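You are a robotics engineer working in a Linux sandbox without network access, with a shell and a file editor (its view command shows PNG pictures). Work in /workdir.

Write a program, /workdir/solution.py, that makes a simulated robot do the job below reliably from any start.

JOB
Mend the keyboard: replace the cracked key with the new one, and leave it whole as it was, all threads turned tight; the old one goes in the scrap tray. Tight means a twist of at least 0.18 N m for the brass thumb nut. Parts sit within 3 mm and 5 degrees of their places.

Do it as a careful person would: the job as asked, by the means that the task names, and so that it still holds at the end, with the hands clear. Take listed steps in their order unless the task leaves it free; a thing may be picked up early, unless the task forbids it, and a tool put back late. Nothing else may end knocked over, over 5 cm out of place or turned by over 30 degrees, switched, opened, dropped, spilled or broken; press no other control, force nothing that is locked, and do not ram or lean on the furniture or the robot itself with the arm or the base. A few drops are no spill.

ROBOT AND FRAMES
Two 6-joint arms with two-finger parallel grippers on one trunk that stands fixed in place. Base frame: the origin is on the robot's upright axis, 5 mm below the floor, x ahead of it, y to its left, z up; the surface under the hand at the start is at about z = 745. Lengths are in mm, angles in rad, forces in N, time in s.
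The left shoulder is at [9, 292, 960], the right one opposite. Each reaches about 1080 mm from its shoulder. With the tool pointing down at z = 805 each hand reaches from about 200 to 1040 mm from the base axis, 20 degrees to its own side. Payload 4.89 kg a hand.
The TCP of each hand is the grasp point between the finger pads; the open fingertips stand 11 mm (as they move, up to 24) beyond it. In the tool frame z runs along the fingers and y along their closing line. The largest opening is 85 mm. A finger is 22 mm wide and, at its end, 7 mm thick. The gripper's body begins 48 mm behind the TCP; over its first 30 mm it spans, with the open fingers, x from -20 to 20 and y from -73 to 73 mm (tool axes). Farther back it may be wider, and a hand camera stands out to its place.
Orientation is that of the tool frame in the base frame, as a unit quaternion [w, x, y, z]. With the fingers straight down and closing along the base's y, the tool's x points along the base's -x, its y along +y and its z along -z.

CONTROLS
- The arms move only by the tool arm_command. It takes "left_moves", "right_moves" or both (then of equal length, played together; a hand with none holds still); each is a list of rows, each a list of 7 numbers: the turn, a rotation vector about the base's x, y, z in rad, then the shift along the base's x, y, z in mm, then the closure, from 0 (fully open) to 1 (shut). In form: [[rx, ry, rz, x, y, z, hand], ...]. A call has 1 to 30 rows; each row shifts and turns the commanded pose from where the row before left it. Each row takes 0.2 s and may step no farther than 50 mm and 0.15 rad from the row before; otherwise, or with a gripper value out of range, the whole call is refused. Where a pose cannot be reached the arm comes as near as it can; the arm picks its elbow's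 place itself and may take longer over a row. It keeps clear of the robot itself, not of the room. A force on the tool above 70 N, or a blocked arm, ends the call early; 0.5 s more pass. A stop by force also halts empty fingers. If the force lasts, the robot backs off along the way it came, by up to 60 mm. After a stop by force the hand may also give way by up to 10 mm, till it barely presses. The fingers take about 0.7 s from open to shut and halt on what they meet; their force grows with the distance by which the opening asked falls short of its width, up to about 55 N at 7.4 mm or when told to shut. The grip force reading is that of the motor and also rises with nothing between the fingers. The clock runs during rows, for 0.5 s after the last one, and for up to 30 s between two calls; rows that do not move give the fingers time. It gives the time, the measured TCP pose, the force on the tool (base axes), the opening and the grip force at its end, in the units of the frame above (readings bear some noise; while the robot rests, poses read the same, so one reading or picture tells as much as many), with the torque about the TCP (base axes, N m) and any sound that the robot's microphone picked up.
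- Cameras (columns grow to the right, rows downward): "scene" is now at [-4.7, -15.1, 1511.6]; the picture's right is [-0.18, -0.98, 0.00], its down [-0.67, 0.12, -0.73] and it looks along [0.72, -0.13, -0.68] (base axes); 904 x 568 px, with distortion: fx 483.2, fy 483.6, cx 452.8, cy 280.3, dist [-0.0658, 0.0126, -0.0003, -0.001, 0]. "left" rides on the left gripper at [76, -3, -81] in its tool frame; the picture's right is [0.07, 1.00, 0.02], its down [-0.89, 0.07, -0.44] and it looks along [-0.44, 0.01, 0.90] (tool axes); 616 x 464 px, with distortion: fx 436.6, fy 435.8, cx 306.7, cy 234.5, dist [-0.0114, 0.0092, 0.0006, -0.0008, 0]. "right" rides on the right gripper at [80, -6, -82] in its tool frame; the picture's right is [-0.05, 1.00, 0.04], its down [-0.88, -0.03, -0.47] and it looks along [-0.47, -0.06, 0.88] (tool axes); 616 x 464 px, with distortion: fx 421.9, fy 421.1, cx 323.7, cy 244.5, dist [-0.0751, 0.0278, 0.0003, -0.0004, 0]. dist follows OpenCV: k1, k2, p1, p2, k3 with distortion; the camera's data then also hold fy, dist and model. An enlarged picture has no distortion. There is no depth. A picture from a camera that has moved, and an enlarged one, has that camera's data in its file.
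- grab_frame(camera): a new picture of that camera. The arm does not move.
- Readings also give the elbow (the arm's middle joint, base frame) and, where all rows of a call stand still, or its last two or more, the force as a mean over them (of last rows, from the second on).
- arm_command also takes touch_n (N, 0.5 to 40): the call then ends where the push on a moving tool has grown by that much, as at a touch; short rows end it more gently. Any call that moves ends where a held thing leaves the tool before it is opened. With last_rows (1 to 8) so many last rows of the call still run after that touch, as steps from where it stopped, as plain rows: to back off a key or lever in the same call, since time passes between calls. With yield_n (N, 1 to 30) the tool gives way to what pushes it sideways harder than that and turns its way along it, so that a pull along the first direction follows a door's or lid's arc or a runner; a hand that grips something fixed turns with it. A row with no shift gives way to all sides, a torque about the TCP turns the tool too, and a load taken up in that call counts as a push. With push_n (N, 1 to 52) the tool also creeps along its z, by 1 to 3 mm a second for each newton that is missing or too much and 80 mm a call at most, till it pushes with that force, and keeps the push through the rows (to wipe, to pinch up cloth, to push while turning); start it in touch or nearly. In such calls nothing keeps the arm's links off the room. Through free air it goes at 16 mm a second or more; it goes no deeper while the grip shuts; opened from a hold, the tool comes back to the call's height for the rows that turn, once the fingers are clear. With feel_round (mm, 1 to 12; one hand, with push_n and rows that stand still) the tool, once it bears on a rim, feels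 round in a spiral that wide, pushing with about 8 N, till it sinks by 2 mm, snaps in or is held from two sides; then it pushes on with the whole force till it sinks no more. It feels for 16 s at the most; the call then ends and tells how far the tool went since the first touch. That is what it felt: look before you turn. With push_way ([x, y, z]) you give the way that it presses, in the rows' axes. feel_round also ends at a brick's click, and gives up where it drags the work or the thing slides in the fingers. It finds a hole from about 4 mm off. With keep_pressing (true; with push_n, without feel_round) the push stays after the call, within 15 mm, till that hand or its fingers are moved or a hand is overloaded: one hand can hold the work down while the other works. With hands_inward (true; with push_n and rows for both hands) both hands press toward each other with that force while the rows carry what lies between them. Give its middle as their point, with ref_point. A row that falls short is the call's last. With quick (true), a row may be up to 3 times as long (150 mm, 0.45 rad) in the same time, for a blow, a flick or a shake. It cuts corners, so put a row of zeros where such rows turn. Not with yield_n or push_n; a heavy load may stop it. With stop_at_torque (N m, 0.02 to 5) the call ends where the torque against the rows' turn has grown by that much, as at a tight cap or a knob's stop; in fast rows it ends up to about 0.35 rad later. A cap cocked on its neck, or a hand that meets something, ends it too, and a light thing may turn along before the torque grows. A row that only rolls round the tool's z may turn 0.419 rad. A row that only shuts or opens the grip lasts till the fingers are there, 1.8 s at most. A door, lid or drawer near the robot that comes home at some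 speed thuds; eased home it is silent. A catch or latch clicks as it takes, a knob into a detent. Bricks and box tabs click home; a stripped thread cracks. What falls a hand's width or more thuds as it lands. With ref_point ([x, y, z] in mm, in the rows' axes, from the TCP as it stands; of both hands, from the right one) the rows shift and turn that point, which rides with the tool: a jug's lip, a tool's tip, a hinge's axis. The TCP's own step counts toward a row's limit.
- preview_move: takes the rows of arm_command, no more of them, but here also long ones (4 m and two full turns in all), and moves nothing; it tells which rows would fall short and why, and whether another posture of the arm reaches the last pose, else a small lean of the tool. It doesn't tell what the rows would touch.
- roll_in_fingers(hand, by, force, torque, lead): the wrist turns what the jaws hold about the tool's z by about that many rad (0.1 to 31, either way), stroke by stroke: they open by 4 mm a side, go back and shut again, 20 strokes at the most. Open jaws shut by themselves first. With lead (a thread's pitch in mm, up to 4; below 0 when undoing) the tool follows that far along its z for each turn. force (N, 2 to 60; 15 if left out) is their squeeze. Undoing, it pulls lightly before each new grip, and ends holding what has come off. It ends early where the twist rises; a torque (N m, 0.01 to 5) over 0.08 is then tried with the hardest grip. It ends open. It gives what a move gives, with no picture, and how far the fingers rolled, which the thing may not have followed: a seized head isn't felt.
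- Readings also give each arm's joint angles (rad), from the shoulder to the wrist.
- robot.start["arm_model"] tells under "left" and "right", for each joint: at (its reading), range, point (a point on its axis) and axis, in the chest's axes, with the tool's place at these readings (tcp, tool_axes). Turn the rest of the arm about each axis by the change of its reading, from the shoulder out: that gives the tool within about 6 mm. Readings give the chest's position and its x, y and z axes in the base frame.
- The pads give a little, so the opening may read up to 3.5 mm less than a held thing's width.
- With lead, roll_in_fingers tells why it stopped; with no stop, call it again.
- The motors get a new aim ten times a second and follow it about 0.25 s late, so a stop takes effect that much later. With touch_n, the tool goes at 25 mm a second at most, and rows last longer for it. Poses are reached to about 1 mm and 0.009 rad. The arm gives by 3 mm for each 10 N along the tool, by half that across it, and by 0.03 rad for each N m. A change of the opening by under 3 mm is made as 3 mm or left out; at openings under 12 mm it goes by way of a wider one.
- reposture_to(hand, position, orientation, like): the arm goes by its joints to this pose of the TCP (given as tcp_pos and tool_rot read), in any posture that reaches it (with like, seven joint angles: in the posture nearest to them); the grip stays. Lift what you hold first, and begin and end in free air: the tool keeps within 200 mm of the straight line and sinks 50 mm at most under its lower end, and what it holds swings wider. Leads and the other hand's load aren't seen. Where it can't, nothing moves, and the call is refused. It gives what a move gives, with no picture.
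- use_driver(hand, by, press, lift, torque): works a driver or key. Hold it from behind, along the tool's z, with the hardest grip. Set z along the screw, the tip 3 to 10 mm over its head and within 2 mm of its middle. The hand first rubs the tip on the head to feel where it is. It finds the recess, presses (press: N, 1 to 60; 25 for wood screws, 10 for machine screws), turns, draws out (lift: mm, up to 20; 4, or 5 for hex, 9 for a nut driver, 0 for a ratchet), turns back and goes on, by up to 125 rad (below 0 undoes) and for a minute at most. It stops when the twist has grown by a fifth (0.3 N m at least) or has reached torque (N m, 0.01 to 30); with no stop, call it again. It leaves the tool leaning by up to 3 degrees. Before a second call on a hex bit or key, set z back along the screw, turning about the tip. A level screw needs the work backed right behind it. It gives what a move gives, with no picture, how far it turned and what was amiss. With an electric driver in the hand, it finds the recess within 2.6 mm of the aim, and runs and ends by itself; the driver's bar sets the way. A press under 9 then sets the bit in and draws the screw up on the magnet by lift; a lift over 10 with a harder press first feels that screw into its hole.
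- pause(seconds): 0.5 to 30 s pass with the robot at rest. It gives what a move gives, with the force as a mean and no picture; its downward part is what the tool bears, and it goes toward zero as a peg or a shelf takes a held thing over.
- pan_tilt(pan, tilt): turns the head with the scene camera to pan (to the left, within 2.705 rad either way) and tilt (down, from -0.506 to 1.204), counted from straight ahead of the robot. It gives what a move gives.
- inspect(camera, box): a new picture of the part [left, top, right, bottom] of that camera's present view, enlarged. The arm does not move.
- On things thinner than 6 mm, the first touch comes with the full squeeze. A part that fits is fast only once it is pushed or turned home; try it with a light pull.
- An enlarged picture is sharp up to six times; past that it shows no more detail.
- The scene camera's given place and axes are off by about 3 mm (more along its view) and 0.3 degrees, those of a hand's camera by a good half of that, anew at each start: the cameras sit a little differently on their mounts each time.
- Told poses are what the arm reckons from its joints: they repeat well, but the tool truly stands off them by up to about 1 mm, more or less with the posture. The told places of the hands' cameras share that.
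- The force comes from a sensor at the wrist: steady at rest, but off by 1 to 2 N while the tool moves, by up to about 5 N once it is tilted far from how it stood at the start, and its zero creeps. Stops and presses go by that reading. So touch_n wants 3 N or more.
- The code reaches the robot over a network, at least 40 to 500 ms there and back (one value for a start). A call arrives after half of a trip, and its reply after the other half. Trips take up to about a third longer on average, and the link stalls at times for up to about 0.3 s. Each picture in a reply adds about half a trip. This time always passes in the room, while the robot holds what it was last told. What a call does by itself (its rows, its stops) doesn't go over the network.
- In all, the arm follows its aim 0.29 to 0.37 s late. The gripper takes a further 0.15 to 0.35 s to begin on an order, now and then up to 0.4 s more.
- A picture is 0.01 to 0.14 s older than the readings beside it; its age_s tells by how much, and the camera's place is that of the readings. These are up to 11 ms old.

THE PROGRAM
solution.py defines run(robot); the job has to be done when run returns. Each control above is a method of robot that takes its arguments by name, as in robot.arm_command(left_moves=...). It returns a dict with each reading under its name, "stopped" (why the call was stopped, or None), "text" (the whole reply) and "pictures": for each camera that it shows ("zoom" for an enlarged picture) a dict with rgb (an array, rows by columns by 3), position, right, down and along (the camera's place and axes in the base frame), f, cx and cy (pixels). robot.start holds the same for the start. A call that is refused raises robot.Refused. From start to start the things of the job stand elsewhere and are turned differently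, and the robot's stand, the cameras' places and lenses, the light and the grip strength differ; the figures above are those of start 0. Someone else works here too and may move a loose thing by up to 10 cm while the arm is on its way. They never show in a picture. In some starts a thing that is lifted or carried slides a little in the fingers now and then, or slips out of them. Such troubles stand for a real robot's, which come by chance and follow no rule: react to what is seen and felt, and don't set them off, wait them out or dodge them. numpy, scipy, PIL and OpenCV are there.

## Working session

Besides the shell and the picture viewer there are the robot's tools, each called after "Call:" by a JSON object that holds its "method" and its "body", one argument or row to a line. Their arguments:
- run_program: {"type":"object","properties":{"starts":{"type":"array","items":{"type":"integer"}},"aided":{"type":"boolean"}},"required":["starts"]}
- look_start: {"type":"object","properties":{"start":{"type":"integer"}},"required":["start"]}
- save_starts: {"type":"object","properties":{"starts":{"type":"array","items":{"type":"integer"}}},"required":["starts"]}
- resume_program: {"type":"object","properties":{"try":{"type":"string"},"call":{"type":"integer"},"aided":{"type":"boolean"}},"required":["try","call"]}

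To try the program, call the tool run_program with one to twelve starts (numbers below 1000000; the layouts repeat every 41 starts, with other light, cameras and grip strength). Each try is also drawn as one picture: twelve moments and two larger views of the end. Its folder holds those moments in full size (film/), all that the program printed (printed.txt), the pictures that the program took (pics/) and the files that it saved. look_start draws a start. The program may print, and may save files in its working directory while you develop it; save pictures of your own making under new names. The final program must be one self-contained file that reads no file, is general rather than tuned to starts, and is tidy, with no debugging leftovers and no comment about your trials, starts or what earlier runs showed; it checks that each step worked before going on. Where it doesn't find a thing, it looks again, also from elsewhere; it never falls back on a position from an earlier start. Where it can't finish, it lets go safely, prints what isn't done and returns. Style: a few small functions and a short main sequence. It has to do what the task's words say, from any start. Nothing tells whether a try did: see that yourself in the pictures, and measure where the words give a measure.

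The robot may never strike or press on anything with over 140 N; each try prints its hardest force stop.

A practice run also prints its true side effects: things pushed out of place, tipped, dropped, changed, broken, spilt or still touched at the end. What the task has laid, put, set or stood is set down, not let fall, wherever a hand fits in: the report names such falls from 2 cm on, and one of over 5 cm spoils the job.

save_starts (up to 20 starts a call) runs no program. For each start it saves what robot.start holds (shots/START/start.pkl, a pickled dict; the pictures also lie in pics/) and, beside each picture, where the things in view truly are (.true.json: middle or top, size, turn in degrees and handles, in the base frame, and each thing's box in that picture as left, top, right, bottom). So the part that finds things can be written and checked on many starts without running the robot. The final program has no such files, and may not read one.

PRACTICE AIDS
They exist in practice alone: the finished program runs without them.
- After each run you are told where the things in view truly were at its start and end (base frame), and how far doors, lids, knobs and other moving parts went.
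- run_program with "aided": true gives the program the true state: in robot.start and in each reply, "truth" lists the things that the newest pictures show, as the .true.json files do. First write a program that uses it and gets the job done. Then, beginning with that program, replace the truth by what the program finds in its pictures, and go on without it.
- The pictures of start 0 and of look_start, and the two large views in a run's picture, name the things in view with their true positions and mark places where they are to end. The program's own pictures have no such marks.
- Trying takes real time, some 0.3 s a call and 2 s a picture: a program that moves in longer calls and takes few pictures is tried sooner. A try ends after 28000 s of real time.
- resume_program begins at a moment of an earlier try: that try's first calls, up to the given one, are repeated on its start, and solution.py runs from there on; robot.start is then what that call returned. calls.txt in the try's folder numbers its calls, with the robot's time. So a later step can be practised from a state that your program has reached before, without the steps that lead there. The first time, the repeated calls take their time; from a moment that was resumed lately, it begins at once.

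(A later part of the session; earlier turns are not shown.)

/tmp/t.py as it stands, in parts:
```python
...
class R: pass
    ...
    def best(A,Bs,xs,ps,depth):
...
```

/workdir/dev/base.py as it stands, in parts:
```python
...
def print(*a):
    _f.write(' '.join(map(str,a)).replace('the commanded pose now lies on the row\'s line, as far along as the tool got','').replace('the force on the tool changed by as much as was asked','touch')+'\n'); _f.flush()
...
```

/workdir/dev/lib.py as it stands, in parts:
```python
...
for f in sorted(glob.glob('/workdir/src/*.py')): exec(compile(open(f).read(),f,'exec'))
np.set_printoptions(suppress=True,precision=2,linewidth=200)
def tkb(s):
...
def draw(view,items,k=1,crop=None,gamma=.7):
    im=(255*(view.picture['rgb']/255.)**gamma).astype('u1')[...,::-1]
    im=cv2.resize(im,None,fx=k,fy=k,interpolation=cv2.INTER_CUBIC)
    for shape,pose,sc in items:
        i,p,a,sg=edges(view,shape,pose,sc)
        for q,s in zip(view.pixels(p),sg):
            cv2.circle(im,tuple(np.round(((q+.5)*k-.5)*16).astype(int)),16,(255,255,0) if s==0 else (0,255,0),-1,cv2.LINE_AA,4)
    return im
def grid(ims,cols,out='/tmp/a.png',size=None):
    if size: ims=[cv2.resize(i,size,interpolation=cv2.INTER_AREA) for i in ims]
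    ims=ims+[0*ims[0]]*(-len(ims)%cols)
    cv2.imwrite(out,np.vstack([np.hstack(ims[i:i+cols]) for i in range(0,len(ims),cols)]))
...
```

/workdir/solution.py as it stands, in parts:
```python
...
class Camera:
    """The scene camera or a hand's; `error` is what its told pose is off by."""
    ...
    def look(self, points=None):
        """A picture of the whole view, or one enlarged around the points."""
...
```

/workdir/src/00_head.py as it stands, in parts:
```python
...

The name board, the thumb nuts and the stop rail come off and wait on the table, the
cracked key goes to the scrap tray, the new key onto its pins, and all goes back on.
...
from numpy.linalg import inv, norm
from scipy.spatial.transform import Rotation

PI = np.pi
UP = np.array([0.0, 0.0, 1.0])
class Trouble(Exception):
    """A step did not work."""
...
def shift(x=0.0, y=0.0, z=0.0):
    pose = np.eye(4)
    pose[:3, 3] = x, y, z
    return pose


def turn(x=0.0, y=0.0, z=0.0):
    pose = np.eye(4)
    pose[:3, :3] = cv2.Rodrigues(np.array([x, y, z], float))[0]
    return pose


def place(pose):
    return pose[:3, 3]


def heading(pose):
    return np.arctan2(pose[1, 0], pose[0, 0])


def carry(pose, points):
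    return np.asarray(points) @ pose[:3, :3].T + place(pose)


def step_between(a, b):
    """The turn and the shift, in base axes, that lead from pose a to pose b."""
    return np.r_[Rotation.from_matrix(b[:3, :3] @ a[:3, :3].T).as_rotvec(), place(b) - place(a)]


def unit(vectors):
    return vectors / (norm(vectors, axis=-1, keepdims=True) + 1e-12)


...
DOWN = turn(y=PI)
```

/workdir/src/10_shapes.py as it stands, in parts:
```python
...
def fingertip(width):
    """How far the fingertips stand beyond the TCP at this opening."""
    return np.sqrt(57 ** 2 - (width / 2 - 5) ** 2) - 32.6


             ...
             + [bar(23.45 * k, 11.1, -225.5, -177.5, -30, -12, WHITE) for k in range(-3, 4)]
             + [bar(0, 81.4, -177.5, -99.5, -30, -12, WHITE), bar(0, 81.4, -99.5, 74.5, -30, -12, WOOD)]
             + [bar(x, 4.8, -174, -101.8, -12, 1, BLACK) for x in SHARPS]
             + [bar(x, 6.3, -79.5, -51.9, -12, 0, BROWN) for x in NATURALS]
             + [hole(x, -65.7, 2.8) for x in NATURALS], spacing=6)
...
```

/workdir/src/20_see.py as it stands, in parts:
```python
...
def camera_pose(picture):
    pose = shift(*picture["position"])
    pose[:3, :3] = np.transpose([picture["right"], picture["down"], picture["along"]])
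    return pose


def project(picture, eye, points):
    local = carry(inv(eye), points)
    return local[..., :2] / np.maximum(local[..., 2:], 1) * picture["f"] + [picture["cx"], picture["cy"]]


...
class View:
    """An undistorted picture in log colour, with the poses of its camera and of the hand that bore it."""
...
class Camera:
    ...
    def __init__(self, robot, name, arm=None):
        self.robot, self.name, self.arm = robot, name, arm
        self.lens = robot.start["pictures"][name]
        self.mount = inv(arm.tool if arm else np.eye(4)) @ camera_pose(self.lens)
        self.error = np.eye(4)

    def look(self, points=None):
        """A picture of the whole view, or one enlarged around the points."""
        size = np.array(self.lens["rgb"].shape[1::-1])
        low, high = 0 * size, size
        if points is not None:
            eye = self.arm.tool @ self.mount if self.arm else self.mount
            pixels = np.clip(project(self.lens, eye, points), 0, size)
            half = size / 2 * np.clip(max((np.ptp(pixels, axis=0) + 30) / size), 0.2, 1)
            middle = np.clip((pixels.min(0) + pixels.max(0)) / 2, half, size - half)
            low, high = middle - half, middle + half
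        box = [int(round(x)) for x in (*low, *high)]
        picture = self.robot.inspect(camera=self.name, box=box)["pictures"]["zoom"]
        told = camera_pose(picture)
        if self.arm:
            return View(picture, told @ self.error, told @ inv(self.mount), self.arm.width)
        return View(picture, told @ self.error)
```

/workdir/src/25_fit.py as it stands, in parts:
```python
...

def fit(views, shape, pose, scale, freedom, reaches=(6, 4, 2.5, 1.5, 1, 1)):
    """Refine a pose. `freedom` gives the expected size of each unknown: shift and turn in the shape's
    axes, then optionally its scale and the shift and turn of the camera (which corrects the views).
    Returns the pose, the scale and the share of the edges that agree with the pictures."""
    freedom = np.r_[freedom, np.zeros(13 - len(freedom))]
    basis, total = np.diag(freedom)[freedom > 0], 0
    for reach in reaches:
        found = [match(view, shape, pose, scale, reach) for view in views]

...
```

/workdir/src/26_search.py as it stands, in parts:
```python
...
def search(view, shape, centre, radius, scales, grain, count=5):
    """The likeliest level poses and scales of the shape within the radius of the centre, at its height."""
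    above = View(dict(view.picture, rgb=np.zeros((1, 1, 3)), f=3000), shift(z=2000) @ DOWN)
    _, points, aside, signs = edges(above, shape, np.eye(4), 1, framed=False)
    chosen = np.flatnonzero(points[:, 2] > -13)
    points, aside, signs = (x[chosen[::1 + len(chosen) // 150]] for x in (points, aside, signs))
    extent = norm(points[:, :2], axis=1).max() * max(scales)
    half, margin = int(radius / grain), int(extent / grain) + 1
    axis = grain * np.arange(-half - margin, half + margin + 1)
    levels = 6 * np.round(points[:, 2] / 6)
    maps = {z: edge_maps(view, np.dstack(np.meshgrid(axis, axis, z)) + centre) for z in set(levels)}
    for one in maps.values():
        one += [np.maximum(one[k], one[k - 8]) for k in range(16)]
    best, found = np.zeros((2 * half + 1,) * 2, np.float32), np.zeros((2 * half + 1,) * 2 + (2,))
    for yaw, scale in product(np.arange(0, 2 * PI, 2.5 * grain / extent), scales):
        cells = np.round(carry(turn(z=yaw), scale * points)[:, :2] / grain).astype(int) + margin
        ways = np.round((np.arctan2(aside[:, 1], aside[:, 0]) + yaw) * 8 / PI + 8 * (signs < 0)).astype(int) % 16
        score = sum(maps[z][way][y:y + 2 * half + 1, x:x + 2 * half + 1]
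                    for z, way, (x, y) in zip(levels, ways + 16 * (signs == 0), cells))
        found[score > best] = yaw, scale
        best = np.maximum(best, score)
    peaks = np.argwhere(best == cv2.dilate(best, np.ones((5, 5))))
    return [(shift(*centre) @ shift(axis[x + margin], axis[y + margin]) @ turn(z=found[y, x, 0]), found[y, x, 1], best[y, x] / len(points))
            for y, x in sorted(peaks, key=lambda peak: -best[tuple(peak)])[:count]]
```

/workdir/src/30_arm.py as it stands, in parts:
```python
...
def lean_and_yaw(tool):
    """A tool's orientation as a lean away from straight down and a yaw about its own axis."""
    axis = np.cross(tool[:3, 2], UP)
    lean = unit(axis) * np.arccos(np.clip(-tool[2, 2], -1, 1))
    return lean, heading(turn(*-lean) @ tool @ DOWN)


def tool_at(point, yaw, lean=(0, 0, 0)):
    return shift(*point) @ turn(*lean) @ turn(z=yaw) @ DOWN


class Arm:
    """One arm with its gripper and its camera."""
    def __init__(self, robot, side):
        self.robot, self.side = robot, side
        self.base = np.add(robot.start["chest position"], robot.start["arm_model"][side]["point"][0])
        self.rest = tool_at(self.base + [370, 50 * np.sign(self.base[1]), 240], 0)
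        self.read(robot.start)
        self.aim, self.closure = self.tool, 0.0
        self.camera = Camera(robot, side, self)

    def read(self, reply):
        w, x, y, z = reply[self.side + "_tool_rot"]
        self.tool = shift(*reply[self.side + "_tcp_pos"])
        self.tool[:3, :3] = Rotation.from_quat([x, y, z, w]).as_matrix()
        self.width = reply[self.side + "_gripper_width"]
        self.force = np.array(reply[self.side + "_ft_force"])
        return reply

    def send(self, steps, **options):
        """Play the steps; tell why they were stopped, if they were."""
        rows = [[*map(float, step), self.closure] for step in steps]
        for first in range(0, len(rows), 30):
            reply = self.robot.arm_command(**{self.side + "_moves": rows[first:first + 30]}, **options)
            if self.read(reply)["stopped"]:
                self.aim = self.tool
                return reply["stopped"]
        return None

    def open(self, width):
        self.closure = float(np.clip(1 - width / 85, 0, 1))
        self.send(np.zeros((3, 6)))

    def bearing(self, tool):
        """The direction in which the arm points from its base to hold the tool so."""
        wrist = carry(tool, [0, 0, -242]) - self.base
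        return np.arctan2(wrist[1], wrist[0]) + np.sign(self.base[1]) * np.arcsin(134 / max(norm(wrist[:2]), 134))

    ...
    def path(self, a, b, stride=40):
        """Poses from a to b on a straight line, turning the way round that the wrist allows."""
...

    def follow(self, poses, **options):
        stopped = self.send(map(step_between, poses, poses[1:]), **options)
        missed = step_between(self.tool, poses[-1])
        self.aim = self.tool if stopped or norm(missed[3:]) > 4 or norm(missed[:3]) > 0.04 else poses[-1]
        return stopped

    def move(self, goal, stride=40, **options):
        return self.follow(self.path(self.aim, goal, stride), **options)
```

```bash
cd /workdir; python3 - <<'E'
p='src/30_arm.py'; s=open(p).read()
s=s.replace("""        self.aim, self.closure = self.tool, 0.0
""","""        self.closure, self.load = 0.0, None
""")
s=s.replace("""                self.aim = self.tool
""","")
i=s.index('    def follow(')
s=s[:i]+'''    def follow(self, poses, **options):
        return self.send(map(step_between, poses, poses[1:]), **options)

    def move(self, goal, stride=40, **options):
        return self.follow(self.path(self.tool, goal, stride), **options)

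    def settle(self, goal):
        """Go to a nearby pose as exactly as the arm can."""
        for _ in range(3):
            if np.all(abs(step_between(self.tool, goal)) < [0.006] * 3 + [0.6] * 3):
                return
            if self.move(goal, stride=15):
                break
        if norm(place(goal) - place(self.tool)) > 3:
            raise Trouble(f"the {self.side} arm did not get where it was sent")

    def lower(self, goal, gently, force=4):
        """Go down to the goal, the last stretch slowly, or till a touch. Returns the height left."""
        above = shift(z=min(gently, self.tool[2, 3] - goal[2, 3])) @ goal
        self.follow(self.path(self.tool, above, 5) + self.path(above, goal, 1.5)[1:], touch_n=force)
        log('lower', round(self.tool[2, 3] - goal[2, 3], 1), self.force, self.width)  #dev
        return self.tool[2, 3] - goal[2, 3]

    def wiggle(self, radius):
        """Press lightly and feel round in a spiral, so that a held part finds its pins."""
        phase = np.linspace(0, 1, 31)
        swing = np.minimum(phase / 0.85, (1 - phase) / 0.15)
        around = radius * swing * np.exp(6j * PI * phase)
        twist = 0.005 * radius * swing * np.sin(10 * PI * phase)
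        self.send(np.diff(np.c_[0 * phase, 0 * phase, twist, around.real, around.imag, 0 * phase], axis=0),
                  push_n=3, push_way=[0, 0, -1])

    def twist(self, way, torque):
        """Turn a nut on (1) or off (-1) till something stops it; tell what."""
        for _ in range(6):
            reply = self.robot.roll_in_fingers(hand=self.side, by=31 * way, force=15, torque=torque, lead=way)
            log('roll', reply['stopped'], reply[self.side + '_tcp_pos'], reply[self.side + '_gripper_width'], {k: v for k, v in reply.items() if 'roll' in k or 'sound' in k})  #dev
            if self.read(reply)["stopped"]:
                return reply["stopped"]
        return "it turns without end"


'''
open(p,'w').write(s)
p='src/26_search.py'; s=open(p).read()
s=s.replace(", found[y, x, 1], best[y, x] / len(points))",", found[y, x, 1])")
open(p,'w').write(s)
E
cat > src/40_bench.py <<'E'
# ---------------------------------------------------------------- the bench

class Part:
    """A loose thing: where it is, where it belongs and the ways to hold it."""

    def __init__(self, name, shape, scale, seat=np.eye(4), width=0, depth=0, offset=0, entry=0):
        self.name, self.shape, self.width, self.depth, self.entry = name, shape, scale * width, scale * depth, scale * entry
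        self.seat = shift(*(scale - 1) * place(seat)) @ seat
        self.corners = scale * shape.corners
        self.height = -self.corners[:, 2].min()
        self.turns = [turn(z=yaw) for yaw in np.arange(0, 2 * PI, PI / 2 if shape is NUT else PI)]
        pitches = [0] if shape is NUT else np.linspace(-0.5, 0.5, 11)
        self.grips = [about @ shift(-offset, 0, -self.depth) @ turn(y=pitch) @ DOWN @ shift(z=-fingertip(self.width))
                      for about, pitch in product(self.turns, pitches)]
        self.pose, self.known, self.hold = None, False, None


class Bench:
    """The keyboard, its parts and the arms that work on them."""

    def __init__(self, robot, arms):
        self.arms, self.scene, self.parts = arms, Camera(robot, "scene"), []
        self.find_keyboard(robot)
        for arm in sorted(arms, key=lambda arm: -norm(arm.base - place(self.keyboard))):
            self.calibrate(arm)

    def add(self, name, shape, **details):
        part = Part(name, shape, self.scale, **details)
        part.pose, part.known = self.keyboard @ part.seat, "seat" in details
        self.parts.append(part)
        return part

    def at(self, x, y, z):
        return self.keyboard @ shift(*self.scale * np.array([x, y, z]))

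    def find_keyboard(self, robot):
        view = self.scene.look()
        guesses = search(view, KEYBOARD, [680, 0, 802], 400, np.arange(0.92, 1.13, 0.04), 4)
        self.keyboard, self.scale, quality = best_fit([view], KEYBOARD, guesses, [5, 5, 0, 0, 0, 0.05, 0.05], WIDE)
        log('scene keyboard', place(self.keyboard), heading(self.keyboard), self.scale, quality)  #dev

    def calibrate(self, arm):
        """Measure the keyboard, and with it how the hand's camera truly sits."""
        views = self.survey(arm, place(self.at(0, -70, 0)), 250, 4)
        told = views[0].eye
        pose, scale, _ = fit(views, KEYBOARD, self.keyboard, self.scale, [9, 9, 9, 0, 0, 0.05, 0.05], WIDE)
        self.keyboard, self.scale, quality = fit(views, KEYBOARD, pose, scale, [5, 5, 5, 0, 0, 0.05, 0.05] + [2] * 3 + [0.004] * 3)
        arm.camera.error = inv(told) @ views[0].eye
        log('calibrate', arm.side, len(views), place(self.keyboard), heading(self.keyboard), self.scale, quality, mils(np.eye(4), arm.camera.error))  #dev
        keep('cal', views, KEYBOARD, self.keyboard, self.scale)  #dev
        if quality < 0.35:
            raise Trouble("the keyboard was not recognised")

    # -- moving about

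    def clearance(self, arm, tool, load=None):
        """How far the arm and its load stay from the leaflet stand behind the keyboard; below 0 if out of reach."""
        links = arm.links(tool)
        if links is None or tool[1, 3] * np.sign(arm.base[1]) < -280:
            return -np.inf
        points = links if load is None else np.vstack([links, carry(tool, load)])
        x, y, z = carry(inv(self.at(0, 0, TABLE_LEVEL)), points).T
        gaps = np.max([abs(x) - 340, z - 290, 100 + 0.43 * z - 0.9 * y, y - 390], axis=0)
        return np.min(gaps - 45 * (np.arange(len(points)) < len(links)))

    def hover(self, tool, load=None):
        """The tool's pose raised so that its load, or the fingers, pass over the keyboard."""
        lowest = tool[2, 3] - 42 if load is None else carry(tool, load)[:, 2].min()
        return shift(z=max(self.at(0, 0, 32)[2, 3] - lowest, 0)) @ tool

    def travel(self, arm, goal):
        """Go to the goal, over the leaflet stand where it is in the way, with the other arm at rest."""
        for other in self.arms:
            if other is not arm and norm(place(other.tool) - place(other.rest)) > 20:
                self.travel(other, other.rest)
        load = arm.load and carry(arm.load.hold, arm.load.corners)
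        line = arm.path(self.hover(arm.tool, load), goal)
        lifts = [next((z for z in range(0, 300, 20) if self.clearance(arm, shift(z=z) @ pose, load) > 0), 0) for pose in line]
        stops = [arm.tool] + [shift(z=z) @ pose for z, pose in zip(maximum_filter1d(lifts, 3), line)] + [goal]
        poses = [pose for a, b in zip(stops, stops[1:]) if not np.allclose(a, b) for pose in arm.path(a, b)[1:]]
        stopped = arm.follow([arm.tool] + poses)
        log('travel', arm.side, place(goal), 'lift', max(lifts), 'miss', mils(goal, arm.tool), stopped)  #dev
        if stopped or norm(place(arm.tool) - place(goal)) > 15:
            raise Trouble(f"the {arm.side} arm's way was blocked")

    def plan(self, part, start, goals):
        """The easiest arm, grip and goal for taking the part from the start to one of the goals, if there is any."""
        ways = [(self.effort(arm, part, grip, start) + self.effort(arm, part, grip, goal)
                 + 3 * abs(arm.roll(start @ grip) - arm.roll(goal @ grip)), arm, grip, goal)
                for arm, grip in product(self.arms, part.grips) if self.effort(arm, part, grip, start) < np.inf
                for goal in goals]
        cost, *way = min(ways, key=lambda way: way[0], default=[np.inf])
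        return way if cost < np.inf else None

    def effort(self, arm, part, grip, pose):
        tool, load = pose @ grip, carry(inv(grip), part.corners)
        room = min(self.clearance(arm, tool), self.clearance(arm, shift(z=25) @ self.hover(tool, load)))
        return np.inf if room < 0 else (max(20 - room, 0) + 50 * norm(lean_and_yaw(tool)[0])
                                        + 0.02 * norm(place(tool) - arm.base) + abs(arm.roll(tool)))

    # -- looking

    def survey(self, arm, point, distance, count):
        """Views of the point from several sides."""
        views, outward = [], unit(np.cross(point - arm.base, UP))
        for roll in (np.arange(count) + 0.5) / count * 2 * PI - PI:
            yaw = arm.bearing(tool_at(point, 0)) + roll
            tools = [tool_at(point, yaw, lean * outward) @ shift(0.35 * distance - 78, 0, 81 - 0.94 * distance)
                     for lean in np.arange(0, 0.8, 0.1)]
            tool = next((tool for tool in tools if self.clearance(arm, tool) > 0), None)
            if tool is not None:
                self.travel(arm, tool)
                arm.open(85)
                views.append(arm.camera.look())
        if not views:
            raise Trouble("a place to look at is out of reach")
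        return views

    def nearest_arm(self, point):
        return min(self.arms, key=lambda arm: norm(arm.base - point))

    def is_vacant(self, part, pose, margin):
        """Whether the part would lie that far from the keyboard and from the other known parts."""
        spine = carry(pose, np.outer(np.linspace(-1, 1, 15), [part.corners[:, 0].max(), 0, 0]))
        others = [(other.pose, other.corners) for other in self.parts if other is not part and other.known]
        for frame, corners in others + [(self.keyboard, self.scale * BODY.corners)]:
            points = carry(inv(frame), spine)
            if np.maximum(corners.min(0) - points, points - corners.max(0))[:, :2].max(1).min() < margin:
                return False
        return True

    def overviews(self, part):
        """Views, each with a middle and a radius, in which to look for the part."""
        for arm in self.arms:
            self.travel(arm, arm.rest)
        for point in place(part.pose), place(self.at(280, -50, 0)), place(self.at(-280, -50, 0)):
            yield self.scene.look(point + 330 * np.array([[1, 0, 0], [0, 1, 0], [-1, 0, -0.2], [0, -1, 0]])), point
        for point in place(part.pose), place(self.at(280, -50, 0)), place(self.at(-280, -50, 0)):
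            for view in self.survey(self.nearest_arm(point), point, 400, 2):
                yield view, point

    def locate(self, part):
        """Find the part on the table, unless its place is known."""
        if part.known:
            return
        level = self.at(0, 0, TABLE_LEVEL)[2, 3] + part.height + 3
        for view, point in self.overviews(part):
            guesses = [guess for guess in search(view, part.shape, [*point[:2], level], 220, [self.scale], 2.5, 40)
                       if self.is_vacant(part, guess[0], -5)][:6]
            pose, _, quality = best_fit([view], part.shape, guesses, [5, 5, 2, 0, 0, 0.05], WIDE)
            log('spotted', part.name, place(pose), heading(pose), quality)  #dev
            keep('spot', [view], part.shape, pose, self.scale)  #dev
            if quality > 0.4:
                views = self.survey(self.nearest_arm(place(pose)), place(pose), 200 + 0.7 * part.corners.max(), 2)
                pose, _, quality = fit(views, part.shape, pose, self.scale, [8, 8, 8, 0.1, 0.05, 0.05], WIDE + FINE)
                log('located', part.name, place(pose), heading(pose), quality, error(part, pose))  #dev
                keep('loc', views, part.shape, pose, self.scale)  #dev
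                if quality > 0.4:
                    turned = [pose] if part.shape is KEY else [pose @ about for about in part.turns]
                    part.pose, part.known = max(turned, key=lambda one: one[:3, 0] @ part.pose[:3, 0]), True
                    return
        raise Trouble(f"the {part.name} was not found")

    def confirm(self, view, part, freedom):
        """Correct the part's pose by the view; it counts as lost if it isn't there."""
        pose, _, quality = fit([view], part.shape, part.pose, self.scale, freedom)
        log('confirm', part.name, round(quality, 2), 'moved', mils(np.eye(4), inv(part.pose) @ pose), error(part, pose))  #dev
        keep('conf', [view], part.shape, pose, self.scale, part.pose)  #dev
        if quality < 0.25:
            part.known = False
            raise Trouble(f"the {part.name} is not where it was")
        part.pose = pose

    def seat_of(self, view, part):
        """The part's seat as this view shows it."""
        keyboard, _, quality = fit([view], BODY, self.keyboard, self.scale, [1, 1, 0.5, 0, 0, 0.004], FINE[2:])
        log('seat', round(quality, 2), mils(np.eye(4), inv(self.keyboard @ part.seat) @ keyboard @ part.seat))  #dev
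        keep('seat', [view], BODY, keyboard, self.scale, self.keyboard)  #dev
        return keyboard @ part.seat

    def parking(self, part):
        """Free places on the table beside the keyboard."""
        level = TABLE_LEVEL + part.height / self.scale
        side = -165 - part.corners[:, 0].max()
        spots = [self.at(side - x, y, level) for x, y in product((10, 80), range(-220, 50, 30))]
        return [spot @ about for spot in spots if self.is_vacant(part, spot, 50) for about in part.turns]

    # -- handling

    def take(self, arm, part, grip):
        self.travel(arm, self.hover(part.pose @ grip))
        arm.open(part.width + 10)
        self.confirm(arm.camera.look(), part, [3, 3, 0.7, 0, 0, 0.02])
        tool = part.pose @ turn(x=-np.arcsin(part.pose[2, 1])) @ grip
        arm.settle(self.hover(tool))
        if arm.lower(tool, gently=6, force=5) > 2:
            raise Trouble(f"the fingers met something over the {part.name}")
        if part.shape is NUT and norm(place(inv(self.keyboard @ part.seat) @ part.pose)) < 5:
            if "come off" not in arm.twist(-1, torque=0.6):
                raise Trouble(f"the {part.name} did not come off")
        arm.open(0)
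        log('grip', part.name, arm.width, part.width)  #dev
        if abs(arm.width - part.width) > 4:
            raise Trouble(f"the fingers missed the {part.name}")
        arm.load, part.hold = part, inv(grip)
        if arm.move(self.hover(arm.tool, carry(part.hold, part.corners)), stride=5, touch_n=25):
            raise Trouble(f"the {part.name} is stuck")

    def check_hold(self, arm):
        """See how the load lies in the fingers now. Returns the view."""
        part, view = arm.load, arm.camera.look()
        if arm.width < part.width - 4:
            arm.load, part.known = None, False
            raise Trouble(f"the {part.name} slipped out of the fingers")
        part.pose = arm.tool @ part.hold
        self.confirm(view, part, [4, 0.7, 3, 0.003, 0.05, 0.005])
        part.hold = inv(arm.tool) @ part.pose
        return view

    def carry_over(self, arm, goal):
        part = arm.load
        self.travel(arm, self.hover(goal @ inv(part.hold), carry(part.hold, part.corners)))
        return self.check_hold(arm)

    def release(self, arm):
        """Let go, draw back, and see where the part has come to lie. Returns the view."""
        part, arm.load = arm.load, None
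        arm.open(part.width + 9)
        arm.move(self.hover(arm.tool), stride=12)
        view = arm.camera.look()
        self.confirm(view, part, [3, 3, 2, 0.02, 0.02, 0.02])
        return view

    def set_down(self, arm, goal):
        part = arm.load
        tool = goal @ inv(part.hold)
        arm.settle(self.hover(tool, carry(part.hold, part.corners)))
        if arm.lower(shift(z=-6) @ tool, gently=14) > 13:
            raise Trouble(f"something is in the way of the {part.name}")
        part.pose = goal
        self.release(arm)

    def lay(self, arm, goal):
        self.carry_over(arm, goal)
        self.set_down(arm, goal)

    def insert(self, arm, goal):
        """Bring the held part down over its pins, stud or slots."""
        part = arm.load
        slack = 8 if part.shape is NUT else 2.5
        for _ in range(3):
            goal = self.seat_of(self.carry_over(arm, goal), part) @ inv(self.keyboard @ part.seat) @ goal
            tool = goal @ inv(part.hold)
            arm.settle(self.hover(tool, carry(part.hold, part.corners)))
            log('aligned', mils(tool, arm.tool), error(part, arm.tool @ part.hold, True))  #dev
            for radius in 0, 1.5, 2, 2.5:
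                if radius and part.shape is NUT:
                    arm.send(np.zeros((5, 6)), push_n=5, feel_round=3)
                elif radius:
                    arm.wiggle(radius)
                if arm.lower(shift(z=tool[2, 3] - 4 - arm.tool[2, 3]) @ arm.tool, part.entry + 8, 6 if radius else 4) < 4 + slack:
                    part.pose = goal
                    return
        raise Trouble(f"the {part.name} does not go into its place")

    def mount(self, arm, goal):
        part = arm.load
        self.insert(arm, goal)
        if part.shape is NUT and "rose" not in arm.twist(1, torque=0.3):
            arm.load = None
            raise Trouble(f"the {part.name} did not get tight")
        seat = self.seat_of(self.release(arm), part)
        log('mounted', part.name, mils(np.eye(4), inv(seat) @ part.pose))  #dev
        if norm(place(part.pose) - place(seat)) > 2.5:
            raise Trouble(f"the {part.name} does not sit in its place")

    def let_go(self):
        """Lay down what the hands hold and lift them clear."""
        for arm in self.arms:
            if arm.load and arm.width > arm.load.width - 4:
                part = arm.load
                self.lay(arm, min(self.stopovers(part), key=lambda spot: self.effort(arm, part, inv(part.hold), spot)))
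            else:
                arm.load = None
                arm.open(arm.width + 8)
                arm.move(self.hover(arm.tool), stride=12)

    def stopovers(self, part):
        """Places to lay the part down on its way; a key can also lie across the keyboard's cheeks."""
        across = [self.at(x, 45, 24) @ about for x, about in product((-35, 35), part.turns)]
        return self.parking(part) + across * (part.shape is KEY)

    def bring(self, part, goals, finish):
        """Take the part to one of the goals, by way of a stopover if no one grip serves for both ends."""
        self.locate(part)
        if not self.plan(part, part.pose, goals):
            stops = [stop for stop in self.stopovers(part) if self.plan(part, stop, goals)]
            if not self.plan(part, part.pose, stops):
                raise Trouble(f"the {part.name} or its place is out of reach")
            self.bring(part, stops, self.lay)
        arm, grip, goal = self.plan(part, part.pose, goals)
        log('== bring', part.name, arm.side, 'lean', lean_and_yaw(goal @ grip)[0], 'to', place(inv(self.keyboard) @ goal))  #dev
        self.take(arm, part, grip)
        finish(arm, goal)

    # -- the steps of the job

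    def take_off(self, part):
        self.bring(part, self.parking(part), self.lay)

    def put_on(self, part):
        turns = part.turns if part.shape is NUT else [np.eye(4)]
        self.bring(part, [self.keyboard @ part.seat @ about for about in turns], self.mount)

    def scrap(self, part, tray):
        def lay_in_tray(arm, goal):
            inside = inv(tray.pose) @ goal
            self.confirm(self.carry_over(arm, goal), tray, [3, 3, 0.5, 0, 0, 0.02])
            self.set_down(arm, tray.pose @ inside)

        self.locate(tray)
        self.bring(part, [tray.pose @ about @ shift(10 * self.scale, y, 8 * self.scale)
                          for about, y in product(part.turns, (-8, 8))], lay_in_tray)


E
cat > src/50_main.py <<'E'
def persist(bench, step, *parts):
    """Do a step, beginning it anew after a mishap."""
    for tries_left in range(4, -1, -1):
        try:
            return step(*parts)
        except Trouble as trouble:
            log('!! TROUBLE', trouble)  #dev
            bench.let_go()
            if not tries_left:
                raise


def run(robot):
    spy(robot)  #dev
    arms = [Arm(robot, side) for side in ("left", "right")]
    for arm in arms:
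        arm.move(shift(z=arm.rest[2, 3] - arm.tool[2, 3]) @ arm.tool)
        arm.move(arm.rest)
    bench = Bench(robot, arms)
    board = bench.add("name board", BOARD, seat=BOARD_SEAT, width=8, depth=20, offset=42, entry=22)
    nuts = [bench.add("thumb nut", NUT, seat=seat, width=24, depth=11.5, entry=14) for seat in NUT_SEATS]
    rail = bench.add("stop rail", RAIL, seat=RAIL_SEAT, width=24, depth=10, offset=42, entry=26)
    old = bench.add("cracked key", KEY, seat=KEY_SEAT, width=12.8, depth=5)
    new = bench.add("new key", KEY, seat=KEY_SEAT, width=12.8, depth=5, entry=26)
    tray = bench.add("scrap tray", TRAY)
    new.known = False
    new.pose = tray.pose = bench.at(280, -50, 0)
    try:
        for part in board, *nuts, rail:
            persist(bench, bench.take_off, part)
        persist(bench, bench.scrap, old, tray)
        for part in new, rail, *nuts, board:
            persist(bench, bench.put_on, part)
    except Trouble as trouble:
        print("Not done:", trouble)
    for arm in arms:
        bench.travel(arm, arm.rest)
    final()  #dev
E
python3 - <<'E'
p='/workdir/src/25_fit.py'; s=open(p).read()
s=s.replace("reaches=(6, 4, 2.5, 1.5, 1, 1)","reaches=FINE")
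s="WIDE, FINE = (10, 8, 6, 4, 3), (6, 4, 2.5, 1.5, 1, 1)   # how far to look for edges, round by round\n\n\n"+s
s+='''def best_fit(views, shape, guesses, freedom, reaches=FINE):
    fits = [fit(views, shape, pose, scale, freedom, reaches) for pose, scale in guesses]
    return max(fits, key=lambda found: found[2], default=(np.eye(4), 1, 0))


'''
open(p,'w').write(s)
p='/workdir/src/00_head.py'; s=open(p).read()
s=s.replace("from scipy.spatial","from scipy.ndimage import maximum_filter1d\nfrom scipy.spatial")
open(p,'w').write(s)
p='/workdir/src/30_arm.py'; s=open(p).read()
s=s.replace("""        self.closure = float(np.clip(1 - width / 85, 0, 1))
        self.send(np.zeros((3, 6)))
""","""        self.closure = float(np.clip(1 - width / 85, 0, 1))
        if abs(min(width, 85) - self.width) > 1:
            self.send(np.zeros((3, 6)))
""")
open(p,'w').write(s)
E
cat > dev/spy.py <<'E'
# ---- development only
import pickle as _pk, time as _tm
np.set_printoptions(suppress=True, precision=1, linewidth=200)
_S = dict(t=0, truth={}, first={}, n=0, robot=None, seen={})
def log(*a):
    if _S['robot'] is None: return
    with open('log.txt', 'a') as f:
        f.write('%4d %5.0f ' % (_S.get('calls', 0), _S['t']) + ' '.join('%.3f' % x if isinstance(x, float) else str(x) for x in a) + '\n')
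def mils(a, b):
    return step_between(a, b) * [1e3, 1e3, 1e3, 1, 1, 1]
def _note(d):
    _S['t'] = d.get('time', _S['t'])
    if d.get('truth') and d.get('pictures'):
        _S['truth'] = d['truth']
        for t in d['truth']: _S['first'].setdefault(t['name'], t)
    for k in d:
        if 'sound' in k and d[k]: log('   SOUND', d[k])
    if d.get('stopped') and 'as much as was asked' not in d['stopped'] and 'roll' not in str(d.keys()): log('   STOP', d['stopped'][:150])
def spy(robot):
    _S['robot'] = robot
    _note(robot.start)
    for name in ('arm_command', 'inspect', 'roll_in_fingers', 'grab_frame', 'pan_tilt', 'pause', 'preview_move', 'reposture_to'):
        def wrapped(_f=getattr(robot, name), **kw):
            d = _f(**kw); _S['calls'] = _S.get('calls', 0) + 1; _note(d); return d
        setattr(robot, name, wrapped)
def error(part, pose, fresh=False):
    if not _S['truth'] or fresh: return ''
    c = carry(pose, part.corners.mean(0))
    ts = [t for t in _S['truth'] if part.name.split()[0] in t['name']]
    if not ts: return 'no truth'
    t = min(ts, key=lambda t: norm(c - t['centre']))
    return 'ERR %s tilt %s' % ((c - t['centre']) @ pose[:3, :3], t['tilt'])
def keep(tag, views, shape, pose, scale, prior=None):
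    if _S['robot'] is None: return
    name = [k for k, v in globals().items() if v is shape and k.isupper()][0]
    _S['n'] += 1
    vs = [(dict(v.picture, rgb=cv2.imencode('.jpg', v.picture['rgb'], [1, 97])[1]), v.eye, v.tool, v.width) for v in views]
    with open('fits.pkl', 'ab') as f:
        _pk.dump((_S.get('calls', 0), tag, vs, name, pose, scale, prior, _S['truth']), f)
def final():
    log('END cpu', _tm.process_time())
E
cat > build.sh <<'E'
#!/bin/bash
cd /workdir
if [ "$1" = final ]; then cat src/*.py | grep -v '#dev$' > solution.py; else cat src/*.py dev/spy.py $1 > solution.py; fi
python3 -c "import solution" && wc -l solution.py
E
chmod +x build.sh; sed -i 's#^np.set_print#exec(open("/workdir/dev/spy.py").read())\nnp.set_print#' dev/lib.py; ./build.sh; grep -o '"name": "[^"]*"' shots/5/pics/000_scene.true.json | sort -u
```

```text
886 solution.py
"name": "a piano key"
"name": "a sharp piano key"
"name": "b piano key"
"name": "brass thumb nut"
"name": "c piano key"
"name": "c sharp piano key"
"name": "d sharp piano key"
"name": "e piano key"
"name": "f piano key"
"name": "f sharp piano key"
"name": "g piano key"
"name": "g sharp piano key"
"name": "key stop rail"
"name": "name board"
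"name": "new key"
```

Call:
{"method": "run_program", "body": {
  "starts": [5],
  "aided": true
}}

```text
start 5: the program ran to its end; ended at 88 s after 43 calls; force stops 0; side effects: wk board is still touched; picture: runs/009_start5/film.png
truly, at the start (base frame, mm): c piano key middle [562.0, 151.0, 784.0], turned -77.0 degrees; c sharp piano key middle [590.0, 148.0, 785.0], turned -77.0 degrees; new key middle [607.0, -84.0, 753.0], turned -84.0 degrees; d sharp piano key middle [596.0, 120.0, 785.0], turned -77.0 degrees; e piano key middle [572.0, 104.0, 784.0], turned -77.0 degrees; f piano key middle [578.0, 81.0, 784.0], turned -77.0 degrees; f sharp piano key middle [605.0, 78.0, 785.0], turned -77.0 degrees; g piano key middle [583.0, 58.0, 784.0], turned -77.0 degrees; g sharp piano key middle [611.0, 52.0, 785.0], turned -77.0 degrees; a piano key middle [588.0, 34.0, 784.0], turned -77.0 degrees; a sharp piano key middle [617.0, 25.0, 785.0], turned -77.0 degrees; b piano key middle [593.0, 11.0, 784.0], turned -77.0 degrees; key stop rail middle [653.0, 98.0, 799.0], turned -77.0 degrees; name board middle [559.0, 77.0, 816.0], turned -77.0 degrees; brass thumb nut middle [631.0, 198.0, 813.0], turned -77.0 degrees; brass thumb nut middle [676.0, -2.0, 813.0], turned -77.0 degrees
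truly, at the end (base frame, mm): c piano key middle [562.0, 151.0, 784.0], turned -77.0 degrees; c sharp piano key middle [590.0, 148.0, 785.0], turned -77.0 degrees; new key middle [607.0, -84.0, 753.0], turned -84.0 degrees; d sharp piano key middle [596.0, 120.0, 785.0], turned -77.0 degrees; e piano key middle [572.0, 104.0, 784.0], turned -77.0 degrees; f piano key middle [578.0, 81.0, 784.0], turned -77.0 degrees; f sharp piano key middle [605.0, 78.0, 785.0], turned -77.0 degrees; g piano key middle [583.0, 58.0, 784.0], turned -77.0 degrees; g sharp piano key middle [611.0, 52.0, 785.0], turned -77.0 degrees; a piano key middle [588.0, 34.0, 784.0], turned -77.0 degrees; a sharp piano key middle [617.0, 25.0, 785.0], turned -77.0 degrees; b piano key middle [593.0, 11.0, 784.0], turned -77.0 degrees; key stop rail middle [653.0, 98.0, 799.0], turned -77.0 degrees; name board middle [470.0, 470.0, 1154.0], turned 0.0 degrees; brass thumb nut middle [631.0, 198.0, 813.0], turned -77.0 degrees; brass thumb nut middle [676.0, -2.0, 813.0], turned -77.0 degrees
Not done: something is in the way of the name board
```

```bash
cd /workdir; cat runs/009_start5/log.txt; tail -12 runs/009_start5/calls.txt | cut -c1-250
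```

```text
   5     7 scene keyboard [652.3  95.4 802. ] -1.350 1.027 0.674
   6    16 travel right [584.2  89.  956. ] lift 0 miss [ 5.2  9.4  0.1 -1.2  0.   0.7] None
   8    19 travel right [572.9  81.7 956. ] lift 0 miss [ 3.8 -2.4  0.   1.2 -0.4 -0.9] None
  10    22 travel right [580.2  70.4 956. ] lift 0 miss [ 1.6  1.3  4.2  0.1 -0.1  0.5] None
  12    25 travel right [591.5  77.7 956. ] lift 0 miss [-1.8  2.2  0.  -0.1 -0.1  0.7] None
  13    25 calibrate right 4 [654.6  98.9 794.8] -1.350 1.045 0.499 [ 2.9  2.3  1.   0.9  0.6 -0.2]
  14    32 travel right [ 430.2 -470.  1200. ] lift 0 miss [-2.  -2.  -6.  -1.3 -0.3  0.9] None
  15    36 travel left [591.9  86.8 948.8] lift 0 miss [-1.1 -4.3 -0.5  0.2 -1.   0.1] None
  17    40 travel left [579.3  91.5 948.8] lift 0 miss [ 2.2  3.4  2.2 -0.4  0.5  0.3] None
  19    43 travel left [574.6  78.9 948.8] lift 0 miss [-0.4  2.  -2.5 -0.7  0.2  0.8] None
  21    46 travel left [587.2  74.2 948.8] lift 0 miss [ 2.2  3.4  2.2  0.4  0.2 -0.9] None
  22    46 calibrate left 4 [651.9  97.4 802.2] -1.351 1.012 0.668 [ 2.8  1.6 -1.9  1.5  1.2 -0. ]
  22    46 == bring name board left lean [-0. -0.  0.] to [-286.1 -131.5  -15. ]
  23    57 travel left [550.5 117.8 876.6] lift 0 miss [ 0.9  4.4 -8.7  1.1  0.1 -0.6] None
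  25    59 confirm name board 0.610 moved [ 0.   0.  -2.7  0.5 -0.5 -0.1] ERR [0.8 0.  2.9] tilt 0
  27    63 lower 0.500 [-0.1  0.   1. ] 18.200
  28    65 grip name board 8.400 8.094
  30    69 travel left [452.1 388.9 884.3] lift 0 miss [ 1.3  1.6 -1.5 -0.9  0.2 -0.3] None
  31    69 confirm name board 0.920 moved [  0.1 -96.7  -1.    0.5   0.1  -4.4] ERR [ 7.  -0.3 15.1] tilt 5
  35    76 lower 37.100 [ 0.3  0.  -0.4] 8.000
  35    76 !! TROUBLE something is in the way of the name board
  36    77 travel left [422.4 381.8 892.8] lift 0 miss [ 8.7 -1.  -5.2 -0.4  0.6 -0.3] None
  37    77 confirm name board 0.960 moved [  0.  -12.    1.5   0.1  -0.3  -1.2] ERR [ 7.3 -0.8 13.5] tilt 11
  41    84 lower 36.600 [ 0.2  0.4 -0.3] 8.000
  42    87 travel left [ 430.2  470.  1200. ] lift 0 miss [-4.   0.  -0.  -0.2 -0.1  0.9] None
  43    88 travel right [ 430.2 -470.  1200. ] lift 0 miss [-6.   0.   8.   0.3 -0.1 -0.2] None
  43    88 END cpu 11.762
32 70.4 s arm_command
33 71.3 s arm_command
34 72.2 s arm_command
35 75.9 s arm_command
36 77.2 s arm_command
37 77.3 s inspect
38 78.3 s arm_command
39 79.2 s arm_command
40 80.2 s arm_command
41 83.9 s arm_command
42 87.2 s arm_command
43 88.1 s arm_command
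```

```bash
cd /workdir; cat >> dev/lib.py <<'E'
def fits(run):
    out=[]
    with open(glob.glob(f'/workdir/runs/{run}*/fits.pkl')[0] if not run[-1].isdigit() or '_' not in run else f'/workdir/runs/{run}/fits.pkl','rb') as f:
        while True:
            try: c,tag,vs,name,pose,sc,prior,tr=pickle.load(f)
            except EOFError: break
            out.append(dict(call=c,tag=tag,raw=vs,name=name,shape=globals()[name],pose=pose,sc=sc,prior=prior,truth=tr))
    return out
def views(f): return [View(dict(p,rgb=cv2.imdecode(p['rgb'],1)),e,t,w) for p,e,t,w in f['raw']]
E
cat > dev/show.py <<'E'
exec(open('/workdir/dev/lib.py').read())
run=sys.argv[1]; sel=sys.argv[2:]; ims=[]
for f in fits(run):
    if str(f['call']) in sel or f['tag'] in sel or f['name'] in sel:
        for v in views(f):
            im=draw(v,[] if 'plain' in sel else [(f['shape'],f['pose'],f['sc'])]); cv2.putText(im,f"{f['call']} {f['tag']} {f['name']}",(5,20),0,.7,(0,255,255),2); ims.append(im)
n=len(ims); cols=min(n,3) if n<=6 else 4 if n<=16 else 5
grid(ims,cols,size=(616,462) if n<=6 else (464,348) if n<=16 else (380,285))
E
python3 dev/show.py 009 25 31 37
```

```text
(no output)
```

View /tmp/a.png

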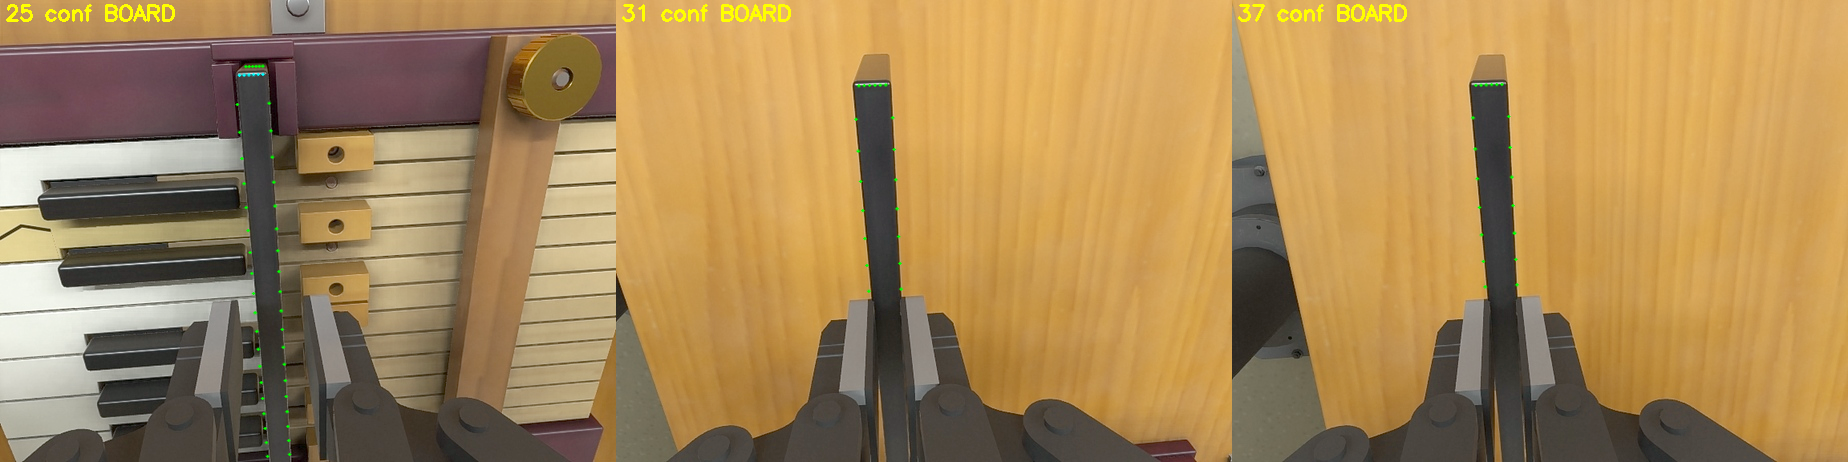

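```bash
cd /workdir; cat > dev/ed.py <<'E'
def sub(name,*pairs):
    import glob
    p=glob.glob(f'/workdir/src/{name}*')[0]; s=open(p).read()
    for a,b in zip(pairs[::2],pairs[1::2]):
        if isinstance(a,tuple):
            i=s.index(a[0]); j=s.index(a[1],i+1) if a[1] else len(s); s=s[:i]+b+s[j:]
        else:
            assert s.count(a)==1,(s.count(a),a); s=s.replace(a,b)
    open(p,'w').write(s)
E
python3 - <<'E'
exec(open('/workdir/dev/ed.py').read())
sub('10',"""             + [bar(0, 81.4, -177.5, -99.5, -30, -12, WHITE), bar(0, 81.4, -99.5, 74.5, -30, -12, WOOD)]
             + [bar(x, 4.8, -174, -101.8, -12, 1, BLACK) for x in SHARPS]
""","""             + [bar(x, 6.3, -177.5, -99.5, -30, -12, WHITE) for x in NATURALS]
             + [bar(0, 83, -225, 74, -50, -15, CASE), bar(0, 81.4, -99.5, 74.5, -30, -12, WOOD)]
             + [bar(x, 4.7, -174, -101.8, -15, 0, BLACK) for x in SHARPS]
""")
sub('20',("    def look(self","\n\n\n"),'''    def look(self, points=None, arm=None):
        """A picture of the whole view, or one enlarged around the points, in which the arm may be."""
        size, arm = np.array(self.lens["rgb"].shape[1::-1]), self.arm or arm
        low, high = 0 * size, size
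        if points is not None:
            pixels = np.clip(project(self.lens, camera_pose(self.lens), points), 0, size)
            half = size / 2 * np.clip(max((np.ptp(pixels, axis=0) + 30) / size), 0.2, 1)
            middle = np.clip((pixels.min(0) + pixels.max(0)) / 2, half, size - half)
            low, high = middle - half, middle + half
        picture = self.robot.inspect(camera=self.name, box=[round(x) for x in (*low, *high)])["pictures"]["zoom"]
        return View(picture, camera_pose(picture) @ self.error, arm and arm.tool, arm and arm.width)''',
"        self.mount = inv(arm.tool if arm else np.eye(4)) @ camera_pose(self.lens)\n","")
sub('40',"depth=0, offset=0, entry=0","depth=0, entry=0","shift(-offset, 0, -self.depth)","shift(z=-self.depth)",
"""            self.calibrate(arm)
""","""            self.calibrate(arm)
        view = self.scene.look(carry(self.keyboard, KEYBOARD.corners))
        fit([view], KEYBOARD, self.keyboard, self.scale, [0] * 7 + [3, 3, 5] + [0.005] * 3, WIDE + FINE)
        self.scene.error = inv(camera_pose(view.picture)) @ view.eye
        log('scene error', mils(np.eye(4), self.scene.error))  #dev
        keep('cal', [view], KEYBOARD, self.keyboard, self.scale)  #dev
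""",
"""        views = self.survey(arm, place(self.at(0, -70, 0)), 250, 4)
        told = views[0].eye
""","""        views = self.survey(arm, place(self.at(0, -70, 0)), [(-2.4, 300, 0), (-0.8, 170, 0), (0, 230, -0.45),
                                                             (0, 230, 0.45), (0.8, 300, 0), (2.4, 170, 0)])
""","inv(told) @ views[0].eye","inv(camera_pose(views[0].picture)) @ views[0].eye",
("    def survey(","            tool = next("),'''    def survey(self, arm, point, stations):
        """Views of the point from the stations (roll of the wrist, distance, sideways lean) that the arm reaches."""
        views, bearing = [], arm.bearing(tool_at(point, 0))
        for roll, distance, sideways in stations:
            tools = [tool_at(point, bearing + roll, carry(turn(z=bearing), [sideways, -outward, 0]))
                     @ shift(0.35 * distance - 78, 0, 81 - 0.94 * distance) for outward in np.arange(0, 0.8, 0.1)]
''',
"self.nearest_arm(point), point, 400, 2)","self.nearest_arm(point), point, [(-1.6, 400, 0), (1.6, 400, 0)])",
"place(pose), 200 + 0.7 * part.corners.max(), 2)","place(pose),\n                                    [(roll, 200 + 0.7 * part.corners.max(), 0) for roll in (-1.6, 1.6)])",
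("    def confirm(","    def parking("),'''    def look(self, arm, part):
        """Views of the part by the hand's camera and by the scene camera, both tied to the keyboard."""
        hand, scene = arm.camera.look(), self.scene.look(carry(part.pose, part.corners), arm)
        self.seen, _, q1 = fit([hand], BODY, self.keyboard, self.scale, [1, 1, 0.5, 0, 0, 0.003], FINE[1:])
        _, _, q2 = fit([scene], BODY, self.seen, self.scale, [0] * 7 + [1.5, 1.5], FINE[1:])
        log('look %.2f %.2f' % (q1, q2), mils(np.eye(4), inv(self.keyboard @ part.seat) @ self.seen @ part.seat), place(inv(camera_pose(scene.picture) @ self.scene.error) @ scene.eye))  #dev
        keep('seat', [hand, scene], BODY, self.seen, self.scale, self.keyboard)  #dev
        return [hand, scene]

    def confirm(self, views, part, freedom):
        """Correct the part's pose by the views; it counts as lost if it isn't there."""
        pose, _, quality = fit(views, part.shape, part.pose, self.scale, freedom)
        log('confirm', part.name, round(quality, 2), 'moved', mils(np.eye(4), inv(part.pose) @ pose), error(part, pose))  #dev
        keep('conf', views, part.shape, pose, self.scale, part.pose)  #dev
        if quality < 0.25:
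            part.known = False
            raise Trouble(f"the {part.name} is not where it was")
        part.pose = pose

''',
"self.confirm(arm.camera.look(), part, [3, 3, 0.7","self.confirm(self.look(arm, part), part, [3, 3, 0.7",
("    def check_hold(","    def set_down("),'''    def carry_over(self, arm, goal):
        """Bring the load over the goal and see how it lies in the fingers now."""
        part = arm.load
        self.travel(arm, self.hover(goal @ inv(part.hold), carry(part.hold, part.corners)))
        if arm.width < part.width - 4:
            arm.load, part.known = None, False
            raise Trouble(f"the {part.name} slipped out of the fingers")
        part.pose = arm.tool @ part.hold
        self.confirm(self.look(arm, part), part, [4, 0.7, 3, 0.003, 0.05, 0.005])
        part.hold = inv(arm.tool) @ part.pose

    def release(self, arm):
        """Let go, draw back, and see where the part has come to lie."""
        part, arm.load = arm.load, None
        arm.open(part.width + 9)
        arm.move(self.hover(arm.tool), stride=12)
        self.confirm(self.look(arm, part), part, [3, 3, 2, 0.02, 0.02, 0.02])

''',
"""            goal = self.seat_of(self.carry_over(arm, goal), part) @ inv(self.keyboard @ part.seat) @ goal
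            tool = goal @ inv(part.hold)
""","""            self.carry_over(arm, goal)
            tool = self.seen @ inv(self.keyboard) @ goal @ inv(part.hold)
""",
"""        seat = self.seat_of(self.release(arm), part)
""","""        self.release(arm)
        seat = self.seen @ part.seat
""",
"""            self.confirm(self.carry_over(arm, goal), tray, [3, 3, 0.5, 0, 0, 0.02])
""","""            self.carry_over(arm, goal)
            self.confirm(self.look(arm, tray), tray, [3, 3, 0.5, 0, 0, 0.02])
""")
sub('50',"depth=20, offset=42","depth=20","depth=10, offset=42","depth=10")
E
./build.sh
```

```text
883 solution.py
```

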